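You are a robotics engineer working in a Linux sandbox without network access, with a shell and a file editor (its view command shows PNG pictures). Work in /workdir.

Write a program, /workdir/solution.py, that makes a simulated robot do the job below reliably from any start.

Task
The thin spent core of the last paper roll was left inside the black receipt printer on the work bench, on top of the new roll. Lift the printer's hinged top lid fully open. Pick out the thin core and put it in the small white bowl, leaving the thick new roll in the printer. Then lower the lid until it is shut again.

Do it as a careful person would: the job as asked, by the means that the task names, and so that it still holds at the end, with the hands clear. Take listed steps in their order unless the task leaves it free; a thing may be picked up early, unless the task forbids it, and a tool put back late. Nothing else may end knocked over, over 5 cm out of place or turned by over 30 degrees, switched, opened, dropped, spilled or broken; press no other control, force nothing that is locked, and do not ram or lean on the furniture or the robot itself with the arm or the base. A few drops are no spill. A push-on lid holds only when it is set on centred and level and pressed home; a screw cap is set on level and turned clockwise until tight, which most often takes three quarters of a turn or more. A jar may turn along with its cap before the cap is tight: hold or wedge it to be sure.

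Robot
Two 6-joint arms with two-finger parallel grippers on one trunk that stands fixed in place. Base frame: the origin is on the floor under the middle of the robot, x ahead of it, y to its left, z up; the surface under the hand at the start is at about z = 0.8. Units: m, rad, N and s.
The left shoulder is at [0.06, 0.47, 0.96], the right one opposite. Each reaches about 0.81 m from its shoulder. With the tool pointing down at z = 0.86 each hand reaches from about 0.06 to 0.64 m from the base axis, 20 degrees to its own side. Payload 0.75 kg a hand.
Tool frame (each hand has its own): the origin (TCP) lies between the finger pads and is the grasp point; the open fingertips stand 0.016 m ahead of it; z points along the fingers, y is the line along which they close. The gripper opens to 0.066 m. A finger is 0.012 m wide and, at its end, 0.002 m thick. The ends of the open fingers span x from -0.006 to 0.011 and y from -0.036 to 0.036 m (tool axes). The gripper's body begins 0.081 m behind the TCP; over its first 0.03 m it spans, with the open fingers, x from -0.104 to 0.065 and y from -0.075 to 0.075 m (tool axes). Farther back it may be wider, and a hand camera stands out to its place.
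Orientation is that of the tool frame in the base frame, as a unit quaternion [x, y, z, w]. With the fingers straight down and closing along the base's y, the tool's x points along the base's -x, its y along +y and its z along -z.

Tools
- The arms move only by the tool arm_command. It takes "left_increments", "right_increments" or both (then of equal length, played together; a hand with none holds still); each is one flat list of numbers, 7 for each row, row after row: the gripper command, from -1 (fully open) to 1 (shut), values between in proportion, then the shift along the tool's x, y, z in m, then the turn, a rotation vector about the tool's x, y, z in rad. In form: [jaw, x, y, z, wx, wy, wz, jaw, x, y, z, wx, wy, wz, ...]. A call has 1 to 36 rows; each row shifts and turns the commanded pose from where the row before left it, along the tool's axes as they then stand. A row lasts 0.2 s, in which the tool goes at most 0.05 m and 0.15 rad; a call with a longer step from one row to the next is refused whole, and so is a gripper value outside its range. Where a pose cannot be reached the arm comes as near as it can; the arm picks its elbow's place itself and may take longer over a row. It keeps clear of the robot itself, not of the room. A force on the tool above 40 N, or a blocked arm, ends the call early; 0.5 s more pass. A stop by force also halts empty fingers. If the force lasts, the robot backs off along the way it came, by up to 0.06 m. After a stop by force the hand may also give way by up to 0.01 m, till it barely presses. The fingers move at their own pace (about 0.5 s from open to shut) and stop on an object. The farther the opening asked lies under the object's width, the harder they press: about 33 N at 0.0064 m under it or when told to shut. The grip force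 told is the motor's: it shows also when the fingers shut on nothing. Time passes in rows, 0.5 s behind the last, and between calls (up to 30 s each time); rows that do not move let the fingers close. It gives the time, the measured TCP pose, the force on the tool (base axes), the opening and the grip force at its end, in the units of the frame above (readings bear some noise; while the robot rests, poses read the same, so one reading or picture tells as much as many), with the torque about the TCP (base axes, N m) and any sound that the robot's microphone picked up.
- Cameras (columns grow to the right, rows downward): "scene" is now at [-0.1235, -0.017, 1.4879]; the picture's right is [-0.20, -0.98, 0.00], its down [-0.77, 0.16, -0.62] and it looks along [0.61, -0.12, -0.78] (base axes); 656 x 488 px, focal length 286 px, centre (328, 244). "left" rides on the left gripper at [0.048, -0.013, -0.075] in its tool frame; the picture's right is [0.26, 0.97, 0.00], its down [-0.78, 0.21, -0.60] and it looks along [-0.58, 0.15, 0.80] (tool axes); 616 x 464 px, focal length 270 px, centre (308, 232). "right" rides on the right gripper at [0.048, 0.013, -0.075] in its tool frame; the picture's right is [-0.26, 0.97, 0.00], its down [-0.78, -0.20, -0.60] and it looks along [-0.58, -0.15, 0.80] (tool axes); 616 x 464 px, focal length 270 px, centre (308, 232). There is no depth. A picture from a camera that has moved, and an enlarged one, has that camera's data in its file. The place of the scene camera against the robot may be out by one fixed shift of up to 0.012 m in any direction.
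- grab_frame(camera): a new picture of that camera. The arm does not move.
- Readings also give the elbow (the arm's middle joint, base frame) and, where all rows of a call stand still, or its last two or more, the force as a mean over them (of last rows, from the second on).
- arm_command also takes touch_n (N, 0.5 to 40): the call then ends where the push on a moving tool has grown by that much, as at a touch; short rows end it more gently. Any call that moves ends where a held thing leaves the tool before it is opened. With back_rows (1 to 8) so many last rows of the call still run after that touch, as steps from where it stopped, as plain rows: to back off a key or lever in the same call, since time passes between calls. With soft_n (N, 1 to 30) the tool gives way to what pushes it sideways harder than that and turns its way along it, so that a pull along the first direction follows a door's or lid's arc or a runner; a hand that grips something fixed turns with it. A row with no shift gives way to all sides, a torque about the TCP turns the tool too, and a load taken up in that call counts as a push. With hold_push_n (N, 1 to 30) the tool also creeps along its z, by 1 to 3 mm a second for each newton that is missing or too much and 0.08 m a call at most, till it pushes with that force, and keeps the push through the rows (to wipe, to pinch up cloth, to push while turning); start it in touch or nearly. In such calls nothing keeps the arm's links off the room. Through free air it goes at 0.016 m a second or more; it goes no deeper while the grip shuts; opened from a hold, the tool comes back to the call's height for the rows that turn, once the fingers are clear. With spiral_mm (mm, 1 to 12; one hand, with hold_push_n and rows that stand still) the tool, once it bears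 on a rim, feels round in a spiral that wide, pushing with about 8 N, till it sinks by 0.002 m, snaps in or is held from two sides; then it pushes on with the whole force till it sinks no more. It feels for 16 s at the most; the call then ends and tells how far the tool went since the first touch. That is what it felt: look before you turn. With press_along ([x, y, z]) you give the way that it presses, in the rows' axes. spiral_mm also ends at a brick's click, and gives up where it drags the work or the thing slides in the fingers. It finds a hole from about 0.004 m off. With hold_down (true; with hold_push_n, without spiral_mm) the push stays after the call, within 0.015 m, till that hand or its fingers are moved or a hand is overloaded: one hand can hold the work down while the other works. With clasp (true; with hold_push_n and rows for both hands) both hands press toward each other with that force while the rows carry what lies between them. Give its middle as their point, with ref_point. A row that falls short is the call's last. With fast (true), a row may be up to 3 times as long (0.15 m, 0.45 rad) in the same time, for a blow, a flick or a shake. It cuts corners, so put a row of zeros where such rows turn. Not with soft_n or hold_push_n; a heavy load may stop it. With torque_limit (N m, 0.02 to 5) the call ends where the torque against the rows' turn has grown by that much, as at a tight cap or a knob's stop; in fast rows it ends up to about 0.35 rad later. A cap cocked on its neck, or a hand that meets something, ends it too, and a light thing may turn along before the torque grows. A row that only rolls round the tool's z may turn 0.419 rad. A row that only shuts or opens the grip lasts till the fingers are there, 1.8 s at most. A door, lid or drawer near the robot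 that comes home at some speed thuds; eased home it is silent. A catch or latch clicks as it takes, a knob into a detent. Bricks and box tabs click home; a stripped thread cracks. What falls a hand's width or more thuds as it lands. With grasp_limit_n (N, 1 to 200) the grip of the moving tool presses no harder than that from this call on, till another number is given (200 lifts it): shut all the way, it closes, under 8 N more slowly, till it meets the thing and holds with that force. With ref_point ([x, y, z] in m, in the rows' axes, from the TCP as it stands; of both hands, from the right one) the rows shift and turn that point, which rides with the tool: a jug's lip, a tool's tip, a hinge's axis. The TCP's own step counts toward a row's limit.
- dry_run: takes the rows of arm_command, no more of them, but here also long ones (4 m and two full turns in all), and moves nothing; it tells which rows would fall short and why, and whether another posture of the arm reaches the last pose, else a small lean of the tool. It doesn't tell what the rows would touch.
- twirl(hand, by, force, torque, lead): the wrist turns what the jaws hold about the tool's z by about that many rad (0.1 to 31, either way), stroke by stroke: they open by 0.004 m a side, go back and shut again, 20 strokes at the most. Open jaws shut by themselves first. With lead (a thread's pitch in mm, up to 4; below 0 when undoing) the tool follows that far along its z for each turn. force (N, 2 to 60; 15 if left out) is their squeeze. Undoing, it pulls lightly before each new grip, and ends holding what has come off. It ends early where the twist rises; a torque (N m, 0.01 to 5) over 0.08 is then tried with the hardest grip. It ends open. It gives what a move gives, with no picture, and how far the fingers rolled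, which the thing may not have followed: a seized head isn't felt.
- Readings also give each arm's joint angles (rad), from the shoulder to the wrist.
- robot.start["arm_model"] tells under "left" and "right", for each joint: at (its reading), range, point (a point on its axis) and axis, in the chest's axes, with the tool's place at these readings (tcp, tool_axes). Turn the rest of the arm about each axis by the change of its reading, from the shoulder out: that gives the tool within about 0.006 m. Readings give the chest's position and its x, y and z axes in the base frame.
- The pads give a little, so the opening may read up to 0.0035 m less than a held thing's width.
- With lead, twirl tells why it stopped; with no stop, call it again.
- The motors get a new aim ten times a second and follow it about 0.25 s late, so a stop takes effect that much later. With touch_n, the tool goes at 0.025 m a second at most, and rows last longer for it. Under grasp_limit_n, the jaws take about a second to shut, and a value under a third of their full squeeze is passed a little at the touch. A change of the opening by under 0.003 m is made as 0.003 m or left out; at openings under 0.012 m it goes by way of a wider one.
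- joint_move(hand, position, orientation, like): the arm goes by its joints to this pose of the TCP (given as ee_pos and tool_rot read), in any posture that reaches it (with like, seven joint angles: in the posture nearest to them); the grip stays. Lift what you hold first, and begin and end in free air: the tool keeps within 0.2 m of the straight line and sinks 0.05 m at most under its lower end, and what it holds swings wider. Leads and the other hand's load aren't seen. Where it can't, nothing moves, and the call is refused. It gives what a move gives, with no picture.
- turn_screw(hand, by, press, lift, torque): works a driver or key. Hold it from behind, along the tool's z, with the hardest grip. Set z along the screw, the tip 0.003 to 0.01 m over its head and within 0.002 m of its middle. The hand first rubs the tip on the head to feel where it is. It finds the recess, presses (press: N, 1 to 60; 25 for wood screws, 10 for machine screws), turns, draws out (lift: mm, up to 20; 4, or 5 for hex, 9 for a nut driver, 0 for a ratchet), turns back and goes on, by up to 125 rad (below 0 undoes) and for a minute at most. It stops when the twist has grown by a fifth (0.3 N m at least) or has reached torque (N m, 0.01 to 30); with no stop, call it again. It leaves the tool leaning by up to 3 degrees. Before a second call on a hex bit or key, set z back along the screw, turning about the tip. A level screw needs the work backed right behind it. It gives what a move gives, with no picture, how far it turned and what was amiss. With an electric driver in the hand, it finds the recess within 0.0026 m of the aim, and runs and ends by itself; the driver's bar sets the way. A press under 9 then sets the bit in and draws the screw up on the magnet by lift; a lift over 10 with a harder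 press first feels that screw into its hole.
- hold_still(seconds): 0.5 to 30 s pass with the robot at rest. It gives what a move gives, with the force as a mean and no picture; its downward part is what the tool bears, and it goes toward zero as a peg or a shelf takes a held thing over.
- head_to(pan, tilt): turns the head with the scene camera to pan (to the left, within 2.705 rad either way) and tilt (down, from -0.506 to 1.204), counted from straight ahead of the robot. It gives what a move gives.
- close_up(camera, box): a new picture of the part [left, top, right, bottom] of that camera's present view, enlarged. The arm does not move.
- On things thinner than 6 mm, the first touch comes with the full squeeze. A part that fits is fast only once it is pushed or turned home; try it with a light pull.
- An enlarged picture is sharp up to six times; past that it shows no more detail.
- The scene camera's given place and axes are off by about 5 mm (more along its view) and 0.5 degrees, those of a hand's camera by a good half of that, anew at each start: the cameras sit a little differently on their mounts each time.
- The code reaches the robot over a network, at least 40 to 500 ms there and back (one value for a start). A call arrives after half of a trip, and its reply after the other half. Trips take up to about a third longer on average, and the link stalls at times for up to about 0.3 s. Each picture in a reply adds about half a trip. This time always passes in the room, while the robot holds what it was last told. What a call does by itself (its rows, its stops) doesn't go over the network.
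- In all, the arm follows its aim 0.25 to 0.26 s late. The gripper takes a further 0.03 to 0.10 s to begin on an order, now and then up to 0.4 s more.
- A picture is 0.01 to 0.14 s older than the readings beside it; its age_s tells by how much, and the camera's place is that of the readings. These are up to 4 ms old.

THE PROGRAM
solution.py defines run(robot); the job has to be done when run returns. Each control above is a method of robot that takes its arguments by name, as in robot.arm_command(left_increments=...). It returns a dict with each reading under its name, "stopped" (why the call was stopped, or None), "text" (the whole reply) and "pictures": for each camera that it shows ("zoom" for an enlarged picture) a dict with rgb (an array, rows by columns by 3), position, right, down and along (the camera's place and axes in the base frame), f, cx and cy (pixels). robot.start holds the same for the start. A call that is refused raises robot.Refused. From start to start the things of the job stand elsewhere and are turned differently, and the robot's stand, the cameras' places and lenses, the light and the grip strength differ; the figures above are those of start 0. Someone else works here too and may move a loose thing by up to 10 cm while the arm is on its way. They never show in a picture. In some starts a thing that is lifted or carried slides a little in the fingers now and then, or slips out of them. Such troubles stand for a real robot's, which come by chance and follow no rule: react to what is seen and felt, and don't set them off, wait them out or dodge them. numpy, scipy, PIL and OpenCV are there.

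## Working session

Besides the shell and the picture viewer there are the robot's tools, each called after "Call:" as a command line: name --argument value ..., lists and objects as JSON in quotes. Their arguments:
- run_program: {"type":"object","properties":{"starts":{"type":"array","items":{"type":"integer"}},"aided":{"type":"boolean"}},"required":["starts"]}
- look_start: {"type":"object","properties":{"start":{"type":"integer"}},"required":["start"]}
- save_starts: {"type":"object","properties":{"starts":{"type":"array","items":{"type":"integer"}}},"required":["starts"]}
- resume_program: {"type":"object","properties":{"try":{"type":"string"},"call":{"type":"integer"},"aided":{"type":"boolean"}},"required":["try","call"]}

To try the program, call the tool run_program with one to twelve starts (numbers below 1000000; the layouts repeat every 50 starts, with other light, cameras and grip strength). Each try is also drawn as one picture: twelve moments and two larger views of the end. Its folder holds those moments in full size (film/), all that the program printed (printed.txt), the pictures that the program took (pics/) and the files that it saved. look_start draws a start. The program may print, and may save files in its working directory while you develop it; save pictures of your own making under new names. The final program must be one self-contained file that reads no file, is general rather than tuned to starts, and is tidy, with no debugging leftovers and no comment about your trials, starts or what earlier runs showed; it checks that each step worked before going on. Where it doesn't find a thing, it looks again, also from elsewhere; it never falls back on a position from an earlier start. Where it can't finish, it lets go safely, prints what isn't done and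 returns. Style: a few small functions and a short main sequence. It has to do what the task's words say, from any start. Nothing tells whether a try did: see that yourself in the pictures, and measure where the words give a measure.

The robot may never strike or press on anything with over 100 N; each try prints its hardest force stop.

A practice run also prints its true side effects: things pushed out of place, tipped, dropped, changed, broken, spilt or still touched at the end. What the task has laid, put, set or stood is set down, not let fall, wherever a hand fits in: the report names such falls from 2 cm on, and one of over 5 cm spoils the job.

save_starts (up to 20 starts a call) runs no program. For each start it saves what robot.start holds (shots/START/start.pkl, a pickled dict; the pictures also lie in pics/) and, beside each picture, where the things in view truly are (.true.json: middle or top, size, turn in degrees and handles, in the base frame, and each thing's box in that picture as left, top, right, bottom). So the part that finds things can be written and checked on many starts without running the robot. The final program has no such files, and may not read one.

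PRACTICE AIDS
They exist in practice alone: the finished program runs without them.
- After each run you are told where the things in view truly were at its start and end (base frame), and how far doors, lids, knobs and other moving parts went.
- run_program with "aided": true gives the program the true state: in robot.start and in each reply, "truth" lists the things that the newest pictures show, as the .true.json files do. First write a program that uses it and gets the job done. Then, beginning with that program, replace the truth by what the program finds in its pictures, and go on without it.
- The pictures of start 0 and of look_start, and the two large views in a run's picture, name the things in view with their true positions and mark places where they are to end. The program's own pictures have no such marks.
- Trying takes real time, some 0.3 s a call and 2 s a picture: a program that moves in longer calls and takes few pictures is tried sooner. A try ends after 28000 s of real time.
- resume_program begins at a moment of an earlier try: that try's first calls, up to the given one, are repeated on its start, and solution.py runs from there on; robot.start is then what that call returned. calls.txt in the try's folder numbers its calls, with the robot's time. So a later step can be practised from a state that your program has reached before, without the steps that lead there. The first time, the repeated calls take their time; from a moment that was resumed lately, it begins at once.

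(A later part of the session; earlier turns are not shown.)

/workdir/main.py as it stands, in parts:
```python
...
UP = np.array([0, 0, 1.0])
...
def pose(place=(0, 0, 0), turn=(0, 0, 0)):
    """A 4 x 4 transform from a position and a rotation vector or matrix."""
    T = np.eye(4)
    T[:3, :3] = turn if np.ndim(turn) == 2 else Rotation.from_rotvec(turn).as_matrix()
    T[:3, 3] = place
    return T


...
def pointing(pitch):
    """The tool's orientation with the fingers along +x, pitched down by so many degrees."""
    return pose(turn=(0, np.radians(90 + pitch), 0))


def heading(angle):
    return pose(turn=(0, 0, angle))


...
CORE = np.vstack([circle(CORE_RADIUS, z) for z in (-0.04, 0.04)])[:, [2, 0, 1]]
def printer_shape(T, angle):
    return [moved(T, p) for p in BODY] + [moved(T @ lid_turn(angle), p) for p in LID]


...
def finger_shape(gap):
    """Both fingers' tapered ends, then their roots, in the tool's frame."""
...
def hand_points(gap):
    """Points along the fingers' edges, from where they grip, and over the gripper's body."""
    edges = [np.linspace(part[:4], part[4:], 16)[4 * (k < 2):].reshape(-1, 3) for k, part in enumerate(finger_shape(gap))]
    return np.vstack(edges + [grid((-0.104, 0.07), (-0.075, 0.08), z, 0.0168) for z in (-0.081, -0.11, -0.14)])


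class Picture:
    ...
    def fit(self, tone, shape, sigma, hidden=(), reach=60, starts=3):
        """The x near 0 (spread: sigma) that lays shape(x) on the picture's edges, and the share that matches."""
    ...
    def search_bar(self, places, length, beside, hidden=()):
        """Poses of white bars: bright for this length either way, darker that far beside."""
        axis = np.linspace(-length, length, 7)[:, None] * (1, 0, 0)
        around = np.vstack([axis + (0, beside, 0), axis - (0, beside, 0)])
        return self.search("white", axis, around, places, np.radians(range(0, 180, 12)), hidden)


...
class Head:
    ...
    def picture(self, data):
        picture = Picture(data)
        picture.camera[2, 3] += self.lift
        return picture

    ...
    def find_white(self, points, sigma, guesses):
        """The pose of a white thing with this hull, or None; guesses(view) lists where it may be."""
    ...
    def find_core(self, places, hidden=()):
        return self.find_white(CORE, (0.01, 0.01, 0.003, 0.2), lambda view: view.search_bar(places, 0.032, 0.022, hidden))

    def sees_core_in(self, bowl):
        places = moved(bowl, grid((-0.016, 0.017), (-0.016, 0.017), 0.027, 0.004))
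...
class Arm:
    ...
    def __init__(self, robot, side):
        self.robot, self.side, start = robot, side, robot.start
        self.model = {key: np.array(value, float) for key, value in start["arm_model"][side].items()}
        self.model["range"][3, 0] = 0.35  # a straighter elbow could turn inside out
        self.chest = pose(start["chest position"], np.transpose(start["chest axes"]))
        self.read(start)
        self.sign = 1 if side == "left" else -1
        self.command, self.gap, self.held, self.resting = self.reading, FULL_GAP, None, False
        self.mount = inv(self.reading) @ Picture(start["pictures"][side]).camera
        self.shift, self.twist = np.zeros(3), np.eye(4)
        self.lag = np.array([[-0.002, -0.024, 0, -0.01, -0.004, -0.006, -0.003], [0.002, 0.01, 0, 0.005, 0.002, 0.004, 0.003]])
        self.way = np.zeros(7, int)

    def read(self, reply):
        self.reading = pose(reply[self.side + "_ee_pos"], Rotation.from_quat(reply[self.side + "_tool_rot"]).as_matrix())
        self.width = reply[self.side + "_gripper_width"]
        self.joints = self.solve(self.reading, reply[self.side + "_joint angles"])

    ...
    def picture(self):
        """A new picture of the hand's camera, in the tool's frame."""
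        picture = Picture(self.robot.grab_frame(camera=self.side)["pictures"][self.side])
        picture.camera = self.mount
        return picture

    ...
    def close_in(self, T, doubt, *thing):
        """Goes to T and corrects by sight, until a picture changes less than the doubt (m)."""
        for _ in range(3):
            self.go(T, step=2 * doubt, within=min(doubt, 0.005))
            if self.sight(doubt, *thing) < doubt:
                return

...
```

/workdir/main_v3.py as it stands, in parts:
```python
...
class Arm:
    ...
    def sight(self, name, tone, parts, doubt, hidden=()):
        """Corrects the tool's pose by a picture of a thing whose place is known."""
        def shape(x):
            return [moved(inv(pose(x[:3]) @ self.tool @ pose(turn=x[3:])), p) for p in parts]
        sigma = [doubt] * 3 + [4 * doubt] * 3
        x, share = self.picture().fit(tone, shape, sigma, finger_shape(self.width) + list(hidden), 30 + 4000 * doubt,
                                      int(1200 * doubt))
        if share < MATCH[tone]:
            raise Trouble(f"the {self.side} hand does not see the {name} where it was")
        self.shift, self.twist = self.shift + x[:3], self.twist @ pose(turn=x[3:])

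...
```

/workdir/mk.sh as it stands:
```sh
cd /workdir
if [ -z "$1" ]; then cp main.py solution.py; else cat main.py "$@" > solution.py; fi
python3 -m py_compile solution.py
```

```bash
cd /workdir && sed -n 360,720p main.py
```

```text
        """The joint angles near the given ones that come nearest to the pose T (as read)."""
        joints, (low, high) = np.array(joints, float), self.model["range"].T
        for _ in range(30):
            now, J = self.forward(joints)
            error = np.r_[T[:3, 3] - now[:3, 3], turn_of(T @ inv(now))]
            if np.abs(error).max() < 5e-5:
                break
            J = J * np.where(error @ J > 0, joints < high, joints > low)
            change = J.T @ np.linalg.solve(J @ J.T + (1e-5 + error @ error) * np.eye(6), error)
            joints = np.clip(joints + change, low, high)
        return joints

    def reaches(self, *poses):
        """Whether all poses are within easy reach: elbow and wrist bent, no joint at its end."""
        joints = np.array([0.8, 0.4, 0, 1.2, 0, 1.0, 0])
        for T in map(self.as_read, poses):
            joints = self.solve(T, joints)
            if (np.abs(self.forward(joints)[0] - T).max() > 0.002 or joints[3] < 0.55 or joints[5] < 0.25
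                    or np.abs(joints[4::2]).max() > 2.6):
                return False
        return True

    def play(self, rows, **options):
        """Sends rows of increments; False if the robot stopped them."""
        for first in range(0, len(rows), 36):
            flat = [float(v) for row in rows[first:first + 36] for v in (1 - 2 * self.gap / FULL_GAP, *row)]
            reply = self.robot.arm_command(**{self.side + "_increments": flat}, **options)
            self.read(reply)
            if reply["stopped"]:
                self.command = self.reading
                return False
        return True

    def follow(self, poses, step=0.025, free=True):
        """Moves through the poses. Each joint is aimed ahead by its friction's lag, which free moves measure."""
        rows, here, joints, turned_at, self.resting = [], self.reading, self.joints, self.joints, False
        for target in map(self.as_read, poses):
            for here in between(here, target, step):
                joints = self.solve(here, joints)
                moving = np.abs(joints - turned_at) > 0.002
                self.way = np.where(moving, joints > turned_at, self.way)
                turned_at = np.where(moving, joints, turned_at)
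                aim = joints + self.lag[self.way, range(7)]
                for T in between(self.command, self.forward(aim)[0], 0.036):
                    D, self.command = inv(self.command) @ T, T
                    rows.append([*D[:3, 3], *turn_of(D)])
        done = self.play(rows + [[0] * 6])
        if done and free:
            self.lag[self.way, range(7)] = np.clip(aim - self.joints, -0.06, 0.04)
        return done

    def go(self, *poses, step=0.025, within=0.01):
        """Moves through free air and corrects until the tool rests near the last pose."""
        for _ in range(4):
            if not self.follow(poses, step):
                raise Trouble(f"the {self.side} arm was stopped on its way")
            if np.linalg.norm(self.tool[:3, 3] - poses[-1][:3, 3]) < within:
                return
            poses, step = poses[-1:], 0.005

    def grip(self, gap, force=200):
        self.gap = gap
        self.play([[0] * 6] * 2, grasp_limit_n=force)

    def holds(self, width):
        return self.gap == 0 and self.play([[0] * 6]) and abs(self.width - width) < 0.004

    def check(self, width, name):
        if not self.holds(width):
            raise Trouble(f"the {name} is not in the {self.side} hand")

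    def picture(self):
        """A new picture of the hand's camera, in the tool's frame."""
        picture = Picture(self.robot.grab_frame(camera=self.side)["pictures"][self.side])
        picture.camera = self.mount
        return picture

    def find_fingers(self):
        """Corrects the camera's place on the hand by where it sees the fingertips."""
        fingers = finger_shape(self.width)
        x, share = self.picture().fit("black", lambda x: [f + x for f in fingers[:2]], [0.003] * 3, fingers[2:], 30)
        if share > MATCH["black"]:
            self.mount = pose(-x) @ self.mount

    def find_held(self):
        """Measures anew how the core lies in the fingers."""
        def placed(x):
            return pose(x[:3], (0, x[3], 0)) @ self.held @ heading(x[4])
        self.check(CORE_WIDTH, "core")
        x, share = self.picture().fit("any", lambda x: core_shape(placed(x)), (0.006, 0.0015, 0.006, 0.22, 0.06),
                                      finger_shape(self.width), 100, 10)
        if share > 0.68:
            self.held = placed(x)

    def sight(self, doubt, name, tone, parts):
        """Corrects the tool's pose by a picture of a thing whose place is known; tells by how far."""
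        def shape(x):
            return [moved(inv(pose(x[:3]) @ self.tool @ pose(turn=x[3:])), p) for p in parts]
        hidden = finger_shape(self.width) + ([moved(self.held, CORE)] if self.gap == 0 else [])
        x, share = self.picture().fit(tone, shape, [doubt] * 3 + [4 * doubt] * 3, hidden, 30 + 4000 * doubt, int(1200 * doubt))
        self.shift, self.twist = self.shift + x[:3], self.twist @ pose(turn=x[3:])
        if share < MATCH[tone] or np.linalg.norm(self.shift) > 0.055:
            self.shift, self.twist = np.zeros(3), np.eye(4)
            raise Trouble(f"the {self.side} hand does not see the {name} where it was")
        return np.linalg.norm(x[:3])

    def close_in(self, T, doubt, *thing):
        """Goes to T and corrects by sight, until a picture changes less than the doubt (m)."""
        for _ in range(3):
            self.go(T, step=2 * doubt, within=min(doubt, 0.005))
            if self.sight(doubt, *thing) < doubt:
                return

    def travel(self, T, height=0.9):
        """Goes to T by rising, moving level at this height at least, and sinking."""
        height = max(height, self.tool[2, 3], T[2, 3])
        self.go(*[pose((height - P[2, 3]) * UP) @ P for P in (self.tool, T)], T)

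    def park(self):
        """Lets go, rises clear and goes to the side."""
        if self.resting and self.gap == FULL_GAP:
            return
        if self.gap < FULL_GAP:
            self.grip(FULL_GAP)
        risen = pose(max(0.05 * (self.tool[2, 3] < 1.12), 1.03 - self.tool[2, 3]) * UP) @ self.tool
        back = pose((max(-0.08, min(0, 0.3 - risen[0, 3])), 0, 0)) @ risen
        self.follow([risen, back], step=0.02, free=False)
        self.go(pose((0.3, 0.44 * self.sign, 1.1)) @ heading(-0.1 * self.sign) @ pointing(80), step=0.035, within=0.05)
        self.resting, self.shift, self.twist = True, np.zeros(3), np.eye(4)
        self.find_fingers()


def clearance(poses, hand, printer, angle, bowl):
    """How far these points of the hand keep off the bench, the bowl's wall and the printer in all poses."""
    hand = np.vstack([moved(T, hand) for T in poses])
    x, y, z = moved(inv(bowl), hand).T
    rooms = [z, np.hypot(np.hypot(x, y) - np.interp(z, *BOWL_SIDE), (z - BOWL_SIDE[0][-1]).clip(0))]
    for frame, parts in ((printer, BODY), (printer @ lid_turn(angle), LID)):
        local = moved(inv(frame), hand)
        rooms += [np.maximum(part.min(0) - local, local - part.max(0)).max(1) for part in parts]
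    return np.min(rooms)


def approach(grasp):
    """The way to a grasp: high over the stand-off, then the stand-off."""
    stand_off = pose(0.02 * UP - 0.05 * grasp[:3, 2] * (1, 1, 0)) @ grasp @ pose((0, 0, -0.06))
    return [pose(max(0, 0.97 - stand_off[2, 3]) * UP) @ stand_off, stand_off]


def core_grasp(arm, core, scene):
    """The core's pose with its -x end toward the hand, a tool pose that takes it across its axis and the
    opening for that, or None. In a tight spot the hand opens less, leans, or takes the core near its end."""
    tight = [(-0.008, -0.024), (0.046, 0.032), (0, 15, -15, 30, -30)]
    if core[2, 3] > BENCH + 0.12:
        tight = [choices[:1] for choices in tight]
    plans, hands = [], {gap: hand_points(gap) for gap in tight[1]}
    for along, gap, lean, pitch, skew, turn in product(*tight, (55, 70, 85, 45), (0, 8, -8), (0, np.pi)):
        spot = core @ heading(turn) @ pose((along, 0, 0.002), np.radians([lean + skew / 2, 0, 0.8 * skew]))
        T = spot @ pointing(pitch) @ pose((-0.004, 0, -0.005))
        T = T @ pose((0, 0, -min(abs(T[2, 1]) * gap / 2, 0.005)))
        way = [T, pose(0.012 * UP) @ T, pose(0.04 * UP) @ T, *approach(T)]
        plans.append((min(clearance(way, hands[gap], *scene), 0.005), way, (core @ heading(turn), T, gap)))
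    plans.sort(key=lambda plan: -plan[0])
    return next((plan for room, way, plan in plans if room > 0.001 and arm.reaches(way[0], *way[2:])), None)


def take_core(arm, core, grasp, gap):
    """Closes in on the core by sight, grips it lightly and lifts it."""
    arm.gap = gap
    high, stand_off = approach(grasp)
    near, nearer = (pose(0.012 * UP) @ grasp @ pose((0, 0, -back)) for back in (0.035, 0.005))
    arm.go(high, within=0.05)
    for T, doubt in ((stand_off, 0.012), (near, 0.005), (nearer, 0.003)):
        arm.close_in(T, doubt, "core", "any", core_shape(core))
    arm.follow([grasp], step=0.004, free=False)
    arm.grip(0, 12)
    seen = inv(arm.tool) @ core
    arm.held = pose(seen[:3, 3] * (1, 0, 1), (0, -np.arctan2(seen[2, 0], seen[0, 0]), 0))
    arm.check(CORE_WIDTH, "core")
    arm.go(pose(0.045 * UP) @ grasp, step=0.008, within=0.015)
    arm.find_held()


def laying_pose(arm, place, floor, scene, headings=(90, 65, 115, 40)):
    """A tool pose that holds the core just over a place; floor gives heights by distance from it."""
    level = np.degrees(np.arccos(abs(arm.held[2, 0])))
    for tilt, across in product((0, 10, -10, 20, -20), headings):
        T = heading(-arm.sign * np.radians(across)) @ pointing(np.clip(level, 52, 85) + tilt)
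        T = pose(-(T @ arm.held)[:3, 3]) @ T
        points = moved(T, np.vstack([moved(arm.held, CORE), *finger_shape(0.03)[:2]]))
        T = pose(place + UP * np.max(np.interp(np.hypot(*points.T[:2]), *floor) - points[:, 2])) @ T
        if clearance([T], hand_points(0.032), *scene) > 0.003 and arm.reaches(T, pose(0.08 * UP) @ T):
            return T
    raise Trouble(f"the {arm.side} hand cannot get the core to {place.round(2)}")


def lay_core(arm, T):
    """Sets the core down, lets go and rises."""
    arm.go(pose(0.03 * UP) @ T, step=0.012, within=0.003)
    arm.check(CORE_WIDTH, "core")
    arm.follow([T], step=0.005, free=False)
    arm.grip(0.032)
    arm.go(pose(0.06 * UP) @ T, step=0.01, within=0.03)


def lay_in_bowl(arm, scene):
    """Closes in on the bowl by sight and sets the core down in it."""
    bowl = scene[2]
    T = laying_pose(arm, bowl[:3, 3], BOWL_FLOOR, scene)
    for height, back, doubt in ((0.06, 0.07, 0.012), (0.035, 0, 0.005)):
        over = pose(height * UP - back * T[:3, 2] * (1, 1, 0)) @ T
        arm.travel(over)
        arm.find_held()
        arm.close_in(over, doubt, "bowl", "white", [moved(bowl, BOWL)])
        T = laying_pose(arm, bowl[:3, 3], BOWL_FLOOR, scene)
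    lay_core(arm, T)


def hand_over_pose(left, right, scene):
    """Where the left hand can lay the core on the bare bench for the right hand, best square to its edge."""
    printer, _, bowl = scene
    spots = grid((printer[0, 3] - 0.2, printer[0, 3] - 0.03), (-0.16, 0.17), BENCH, 0.02)
    spots = sorted(spots, key=lambda p: np.hypot(p[0] - printer[0, 3] + 0.11, p[1]))
    for across, spot in product((0, 90), spots):
        poses = [pose(spot + 0.025 * UP) @ heading(-arm.sign * np.radians(across)) @ pointing(55) for arm in (left, right)]
        if (np.linalg.norm(spot - bowl[:3, 3]) > 0.115 and clearance(poses, hand_points(0.08), *scene) > 0.012
                and left.reaches(poses[0]) and right.reaches(pose((0.015, 0.015, 0)) @ poses[1])):
            return laying_pose(left, spot, FLAT, scene, [across])
    raise Trouble("there is no room on the bench to pass the core on")


def tab_pose(printer, angle):
    return printer @ pose(moved(lid_turn(angle), TAB)) @ pointing(35) @ pose(-FINGERTIP)


def pinch_tab(arm, printer, angle):
    """Closes in on the lid's tab by sight and pinches it by its sides."""
    raised, back = np.sin(angle), -printer[:3, 0]
    target = pose(-0.003 * raised * back) @ tab_pose(printer, angle)
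    for distance, height, doubt in ((0.11 + 0.05 * raised, 0.06 - 0.08 * raised, 0.012),
                                    (0.035 + 0.03 * raised, 0.03 - 0.02 * raised, 0.006)):
        arm.close_in(pose(distance * back + height * UP) @ target, doubt, "printer", "black", printer_shape(printer, angle))
    arm.go(pose(0.02 * back + 0.028 * UP) @ target, pose(0.012 * UP) @ target, step=0.008, within=0.002)
    arm.follow([pose(-0.003 * (1 - raised) * UP) @ target], step=0.004, free=False)
    arm.grip(0, 20)


def swing_lid(arm, printer, start, end):
    """Leads the tab round the hinge, checking the grip on the way."""
    for part in np.array_split(np.linspace(start, end, 40), 4):
        arm.check(TAB_WIDTH, "lid's tab")
        arm.follow([tab_pose(printer, a) for a in part], step=0.012, free=False)


class Job:
    """The steps of the job. Each looks first, and returns True if its work is done; else it acts."""

    def __init__(self, robot):
        self.head, self.left, self.right = Head(robot), Arm(robot, "left"), Arm(robot, "right")
        self.refused = robot.Refused
        self.printer = self.angle = self.bowl = None

    @property
    def scene(self):
        return self.printer, self.angle, self.bowl

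    def attempt(self, step):
        """Repeats a step until it sees that its work is done."""
        for _ in range(7):
            try:
                self.make_way()
                if step():
                    return True
            except (Trouble, self.refused) as trouble:
                print("Trying again:", trouble)
        return False

    def waiting_pose(self):
        place = np.array([self.printer[0, 3] - 0.08, max(self.bowl[1, 3] - 0.22, -0.5), BENCH])
        return laying_pose(self.right, place, FLAT, self.scene)

    def make_way(self):
        """Takes both hands out of the head's view. The left one passes a core on by way of the bench;
        the right one keeps it, low over the bench."""
        left, right = self.left, self.right
        if left.holds(CORE_WIDTH):
            T = hand_over_pose(left, right, self.scene)
            left.travel(pose(0.05 * UP) @ T)
            lay_core(left, T)
        left.park()
        if right.holds(CORE_WIDTH) and not right.resting:
            right.travel(pose(0.035 * UP) @ self.waiting_pose())
            right.resting = True
        if not right.holds(CORE_WIDTH):
            right.park()

    def let_go(self):
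        """Lays down a core that is still held and takes the hands clear."""
        if self.right.holds(CORE_WIDTH):
            lay_core(self.right, self.waiting_pose())
        self.right.park()
        return True

    def fetch(self, core):
        for arm in (self.right, self.left):
            plan = core_grasp(arm, core, self.scene)
            if plan:
                return take_core(arm, *plan)
        raise Trouble("neither hand can get at the core")

    def move_lid(self, goal, beyond):
        if abs(self.angle - goal) < np.radians(4):
            return True
        pinch_tab(self.left, self.printer, self.angle)
        swing_lid(self.left, self.printer, self.angle, goal + beyond)

    def open_lid(self):
        """A core that lies on the lid would fall off it, so it is taken up first."""
        self.printer, self.angle = self.head.find_printer()
        if self.angle < 0.2 and not self.right.holds(CORE_WIDTH):
            self.bowl = self.head.find_bowl()
            core = self.head.find_core(moved(self.printer, grid((-0.095, 0.1), (-0.07, 0.075), 0.137, 0.005)))
            if core is not None:
                return self.fetch(core)
        return self.move_lid(OPEN, 0.06)

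    def core_to_bowl(self):
        arm, self.bowl = self.right, self.head.find_bowl()
        if arm.holds(CORE_WIDTH):
            return lay_in_bowl(arm, self.scene)
        if self.head.sees_core_in(self.bowl):
            return True
        self.printer, self.angle = self.head.find_printer()
        bench = grid(self.printer[0, 3] + (-0.25, 0.2), (-0.55, 0.55), BENCH + CORE_RADIUS, 0.006)
        core = self.head.find_core(bench, printer_shape(self.printer, self.angle) + [moved(self.bowl, BOWL)])
        if core is None:
            raise Trouble("the core is not in sight")
        self.fetch(core)

    def shut_lid(self):
        self.printer, self.angle = self.head.find_printer()
        return self.move_lid(0, -0.015)


def run(robot):
    job = Job(robot)
    steps = {"open the lid": job.open_lid, "put the core in the bowl": job.core_to_bowl, "shut the lid": job.shut_lid}
    undone = list(dropwhile(lambda name: job.attempt(steps[name]), steps))
    if not job.attempt(job.let_go):
        undone.append("take the hands clear")
    print("Not done: " + ", ".join(undone) if undone else "Done: the core is in the bowl and the lid is shut.")
```

```bash
cd /workdir && awk 'length>120{print FILENAME": "FNR": "length}' main.py && python3 - <<'E'
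s=open('main.py').read()
s=s.replace('''    edges = [np.linspace(part[:4], part[4:], 16)[4 * (k < 2):].reshape(-1, 3) for k, part in enumerate(finger_shape(gap))]
''','''    edges = [np.linspace(part[:4], part[4:], 16)[4 * (k < 2):].reshape(-1, 3)
             for k, part in enumerate(finger_shape(gap))]
''')
s=s.replace('''        return self.find_white(CORE, (0.01, 0.01, 0.003, 0.2), lambda view: view.search_bar(places, 0.032, 0.022, hidden))
''','''        return self.find_white(CORE, (0.01, 0.01, 0.003, 0.2),
                               lambda view: view.search_bar(places, 0.032, 0.022, hidden))
''')
s=s.replace('''        self.lag = np.array([[-0.002, -0.024, 0, -0.01, -0.004, -0.006, -0.003], [0.002, 0.01, 0, 0.005, 0.002, 0.004, 0.003]])
''','''        self.lag = np.array([[-0.002, -0.024, 0, -0.01, -0.004, -0.006, -0.003],
                             [0.002, 0.01, 0, 0.005, 0.002, 0.004, 0.003]])
''')
s=s.replace('''        x, share = self.picture().fit(tone, shape, [doubt] * 3 + [4 * doubt] * 3, hidden, 30 + 4000 * doubt, int(1200 * doubt))
''','''        sigma = [doubt] * 3 + [4 * doubt] * 3
        x, share = self.picture().fit(tone, shape, sigma, hidden, 30 + 4000 * doubt, int(1200 * doubt))
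''')
s=s.replace('''        arm.close_in(pose(distance * back + height * UP) @ target, doubt, "printer", "black", printer_shape(printer, angle))
''','''        stand_off = pose(distance * back + height * UP) @ target
        arm.close_in(stand_off, doubt, "printer", "black", printer_shape(printer, angle))
''')
open('main.py','w').write(s)
E
awk 'length>120{print FILENAME": "FNR": "length}' main.py; bash mk.sh; wc -l solution.py; python3 -m pyflakes solution.py 2>&1 | head
```

```text
main.py: 120: 122
main.py: 313: 122
main.py: 333: 127
main.py: 337: 121
main.py: 459: 127
main.py: 584: 123
main.py: 601: 124
main.py: 340: 121
main.py: 588: 123
715 solution.py
python3.13: No module named pyflakes
```

View /workdir/start0/pics/000_scene.png

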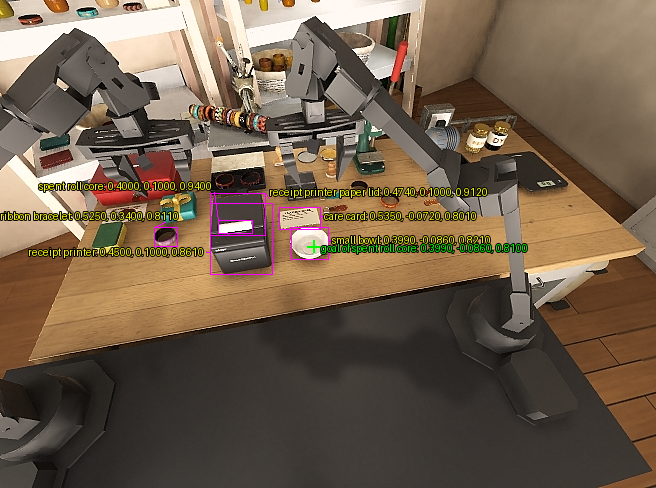

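```bash
cd /workdir && sed -n '340p;588p' main.py && python3 - <<'E'
s=open('main.py').read()
s=s.replace('''        self.reading = pose(reply[self.side + "_ee_pos"], Rotation.from_quat(reply[self.side + "_tool_rot"]).as_matrix())
''','''        self.reading = pose(reply[self.side + "_ee_pos"], Rotation.from_quat(reply[self.side + "_tool_rot"]).as_rotvec())
''') if False else s
s=s.replace('''        self.reading = pose(reply[self.side + "_ee_pos"], Rotation.from_quat(reply[self.side + "_tool_rot"]).as_matrix())
''','''        turn = Rotation.from_quat(reply[self.side + "_tool_rot"]).as_matrix()
        self.reading = pose(reply[self.side + "_ee_pos"], turn)
''')
s=s.replace('''        poses = [pose(spot + 0.025 * UP) @ heading(-arm.sign * np.radians(across)) @ pointing(55) for arm in (left, right)]
''','''        poses = [pose(spot + 0.025 * UP) @ heading(-arm.sign * np.radians(across)) @ pointing(55)
                 for arm in (left, right)]
''')
open('main.py','w').write(s)
E
awk 'length>120{print FILENAME": "FNR": "length}' main.py; bash mk.sh; wc -l solution.py; md5sum solution.py
```

```text
        self.reading = pose(reply[self.side + "_ee_pos"], Rotation.from_quat(reply[self.side + "_tool_rot"]).as_matrix())
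        poses = [pose(spot + 0.025 * UP) @ heading(-arm.sign * np.radians(across)) @ pointing(55) for arm in (left, right)]
717 solution.py
1a8e83f0d653428f3ec9877796331fd7  solution.py
```

Call:
run_program --starts '[164,152,207]'

```text
start 164: the program ran to its end; ended at 163 s after 118 calls; force stops 0; side effects: none; picture: runs/023_start164/film.png
truly, at the start (base frame, m): receipt printer paper lid middle [0.474, 0.15, 0.912], turned to -0.0 degrees (shut 0.0, open 95.0); spent roll core middle [0.4, 0.15, 0.94], turned -90.0 degrees; small bowl middle [0.343, -0.034, 0.821], turned -107.0 degrees; receipt printer middle [0.45, 0.15, 0.861], turned -90.0 degrees; leather strap middle [0.515, -0.55, 0.802], turned -92.0 degrees; corded bracelet middle [0.55, -0.34, 0.808], turned -90.0 degrees; leather strap middle [0.57, -0.53, 0.802], turned -90.0 degrees
truly, at the end (base frame, m): receipt printer paper lid middle [0.471, 0.153, 0.912], turned to -0.0 degrees (shut 0.0, open 95.0); spent roll core middle [0.342, -0.034, 0.828], turned -88.0 degrees; small bowl middle [0.343, -0.034, 0.821], turned -107.0 degrees; ribbon bracelet middle [0.525, 0.39, 0.811], turned -90.0 degrees; leather strap middle [0.515, -0.55, 0.802], turned -92.0 degrees; receipt printer middle [0.447, 0.153, 0.861], turned -90.0 degrees; sponge middle [0.55, 0.55, 0.816]; corded bracelet middle [0.55, -0.34, 0.808], turned -90.0 degrees; leather strap middle [0.57, -0.53, 0.802], turned -90.0 degrees; box lid middle [0.642, 0.36, 0.832], turned -86.0 degrees; press lever middle [0.749, -0.364, 1.098], turned to -0.0 degrees (shut 0.0, open 63.0)
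truly, parts that move: receipt printer paper lid turns from 0 (shut) to 95 (open) degrees: -0 at the start, -0 to 95 on the way, -0 at the end; press ram slides from 0 (shut) to 30 (open) mm: 0 at the start, 0 to 0 on the way, 0 at the end; brown fob rivet slides from 0 (shut) to 3 (open) mm: 0 at the start, 0 to 0 on the way, 0 at the end; brown fob key ring turns from -120 (shut) to 120 (open) degrees: -0.1 at the start, -0.1 to -0.1 on the way, -0.1 at the end; teal fob rivet slides from 0 (shut) to 3 (open) mm: 0 at the start, 0 to 0 on the way, 0 at the end; teal fob key ring turns from -120 (shut) to 120 (open) degrees: -0.1 at the start, -0.1 to -0.1 on the way, -0.1 at the end; press lever turns from 0 (shut) to 63 (open) degrees: -0 at the start, -0 to -0 on the way, -0 at the end
Done: the core is in the bowl and the lid is shut.

start 152: the program ran to its end; ended at 263 s after 153 calls; force stops 0; side effects: none; picture: runs/023_start152/film.png
truly, at the start (base frame, m): receipt printer paper lid middle [0.524, 0.2, 0.912], turned to -0.0 degrees (shut 0.0, open 95.0); spent roll core middle [0.45, 0.2, 0.94], turned -90.0 degrees; small bowl middle [0.408, -0.119, 0.821], turned -19.0 degrees; receipt printer middle [0.5, 0.2, 0.861], turned -90.0 degrees; leather strap middle [0.565, -0.5, 0.802], turned -92.0 degrees
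truly, at the end (base frame, m): receipt printer paper lid middle [0.522, 0.202, 0.912], turned to -0.0 degrees (shut 0.0, open 95.0); spent roll core middle [0.409, -0.117, 0.828], turned 88.0 degrees; small bowl middle [0.408, -0.119, 0.821], turned -19.0 degrees; receipt printer middle [0.499, 0.202, 0.861], turned -89.0 degrees; ribbon bracelet middle [0.575, 0.44, 0.811], turned -90.0 degrees; leather strap middle [0.565, -0.5, 0.802], turned -92.0 degrees
truly, parts that move: receipt printer paper lid turns from 0 (shut) to 95 (open) degrees: -0 at the start, -0 to 95 on the way, -0 at the end; tag drawer slides from 0 (shut) to 320 (open) mm: 0 at the start, 0 to 0 on the way, 0 at the end; brown fob key ring turns from -120 (shut) to 120 (open) degrees: -0.1 at the start, -0.1 to -0.1 on the way, -0.1 at the end; teal fob key ring turns from -120 (shut) to 120 (open) degrees: -0.1 at the start, -0.1 to -0.1 on the way, -0.1 at the end; strap drawer slides from 0 (shut) to 320 (open) mm: 0 at the start, 0 to 0 on the way, 0 at the end; brown fob rivet slides from 0 (shut) to 3 (open) mm: 0 at the start, 0 to 0 on the way, 0 at the end; teal fob rivet slides from 0 (shut) to 3 (open) mm: 0 at the start, 0 to 0 on the way, 0 at the end; tool drawer slides from 0 (shut) to 320 (open) mm: 0 at the start, 0 to 0 on the way, 0 at the end
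Done: the core is in the bowl and the lid is shut.

start 207: the program ran to its end; ended at 240 s after 157 calls; force stops 0; side effects: none; picture: runs/023_start207/film.png
truly, at the start (base frame, m): receipt printer paper lid middle [0.474, 0.15, 0.912], turned to -0.0 degrees (shut 0.0, open 95.0); spent roll core middle [0.4, 0.15, 0.94], turned -90.0 degrees; small bowl middle [0.392, -0.156, 0.821], turned -177.0 degrees; receipt printer middle [0.45, 0.15, 0.861], turned -90.0 degrees; leather strap middle [0.515, -0.55, 0.802], turned -92.0 degrees; corded bracelet middle [0.55, -0.34, 0.808], turned -90.0 degrees; leather strap middle [0.57, -0.53, 0.802], turned -90.0 degrees
truly, at the end (base frame, m): receipt printer paper lid middle [0.473, 0.15, 0.912], turned to -0.0 degrees (shut 0.0, open 95.0); spent roll core middle [0.393, -0.156, 0.828], turned 88.0 degrees; small bowl middle [0.392, -0.156, 0.821], turned -177.0 degrees; ribbon bracelet middle [0.525, 0.39, 0.811], turned -90.0 degrees; sponge middle [0.55, 0.55, 0.816]; leather strap middle [0.515, -0.55, 0.802], turned -92.0 degrees; corded bracelet middle [0.55, -0.34, 0.808], turned -90.0 degrees; receipt printer middle [0.449, 0.15, 0.861], turned -90.0 degrees; leather strap middle [0.57, -0.53, 0.802], turned -90.0 degrees; box lid middle [0.642, 0.36, 0.832], turned -86.0 degrees
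truly, parts that move: receipt printer paper lid turns from 0 (shut) to 95 (open) degrees: -0 at the start, -0 to 95 on the way, -0 at the end; brown fob key ring turns from -120 (shut) to 120 (open) degrees: -0.1 at the start, -0.1 to -0.1 on the way, -0.1 at the end; teal fob key ring turns from -120 (shut) to 120 (open) degrees: -0.1 at the start, -0.1 to -0.1 on the way, -0.1 at the end; brown fob rivet slides from 0 (shut) to 3 (open) mm: 0 at the start, 0 to 0 on the way, 0 at the end; tool drawer slides from 0 (shut) to 320 (open) mm: 0 at the start, 0 to 0 on the way, 0 at the end; burnisher switch turns from 0 (shut) to 60 (open) degrees: 0 at the start, 0 to 0 on the way, 0 at the end; burnishing wheel turns from 0 (shut) to 360 (open) degrees: -0 at the start, -0 to -0 on the way, -0 at the end; teal fob rivet slides from 0 (shut) to 3 (open) mm: 0 at the start, 0 to 0 on the way, 0 at the end
Done: the core is in the bowl and the lid is shut.
```

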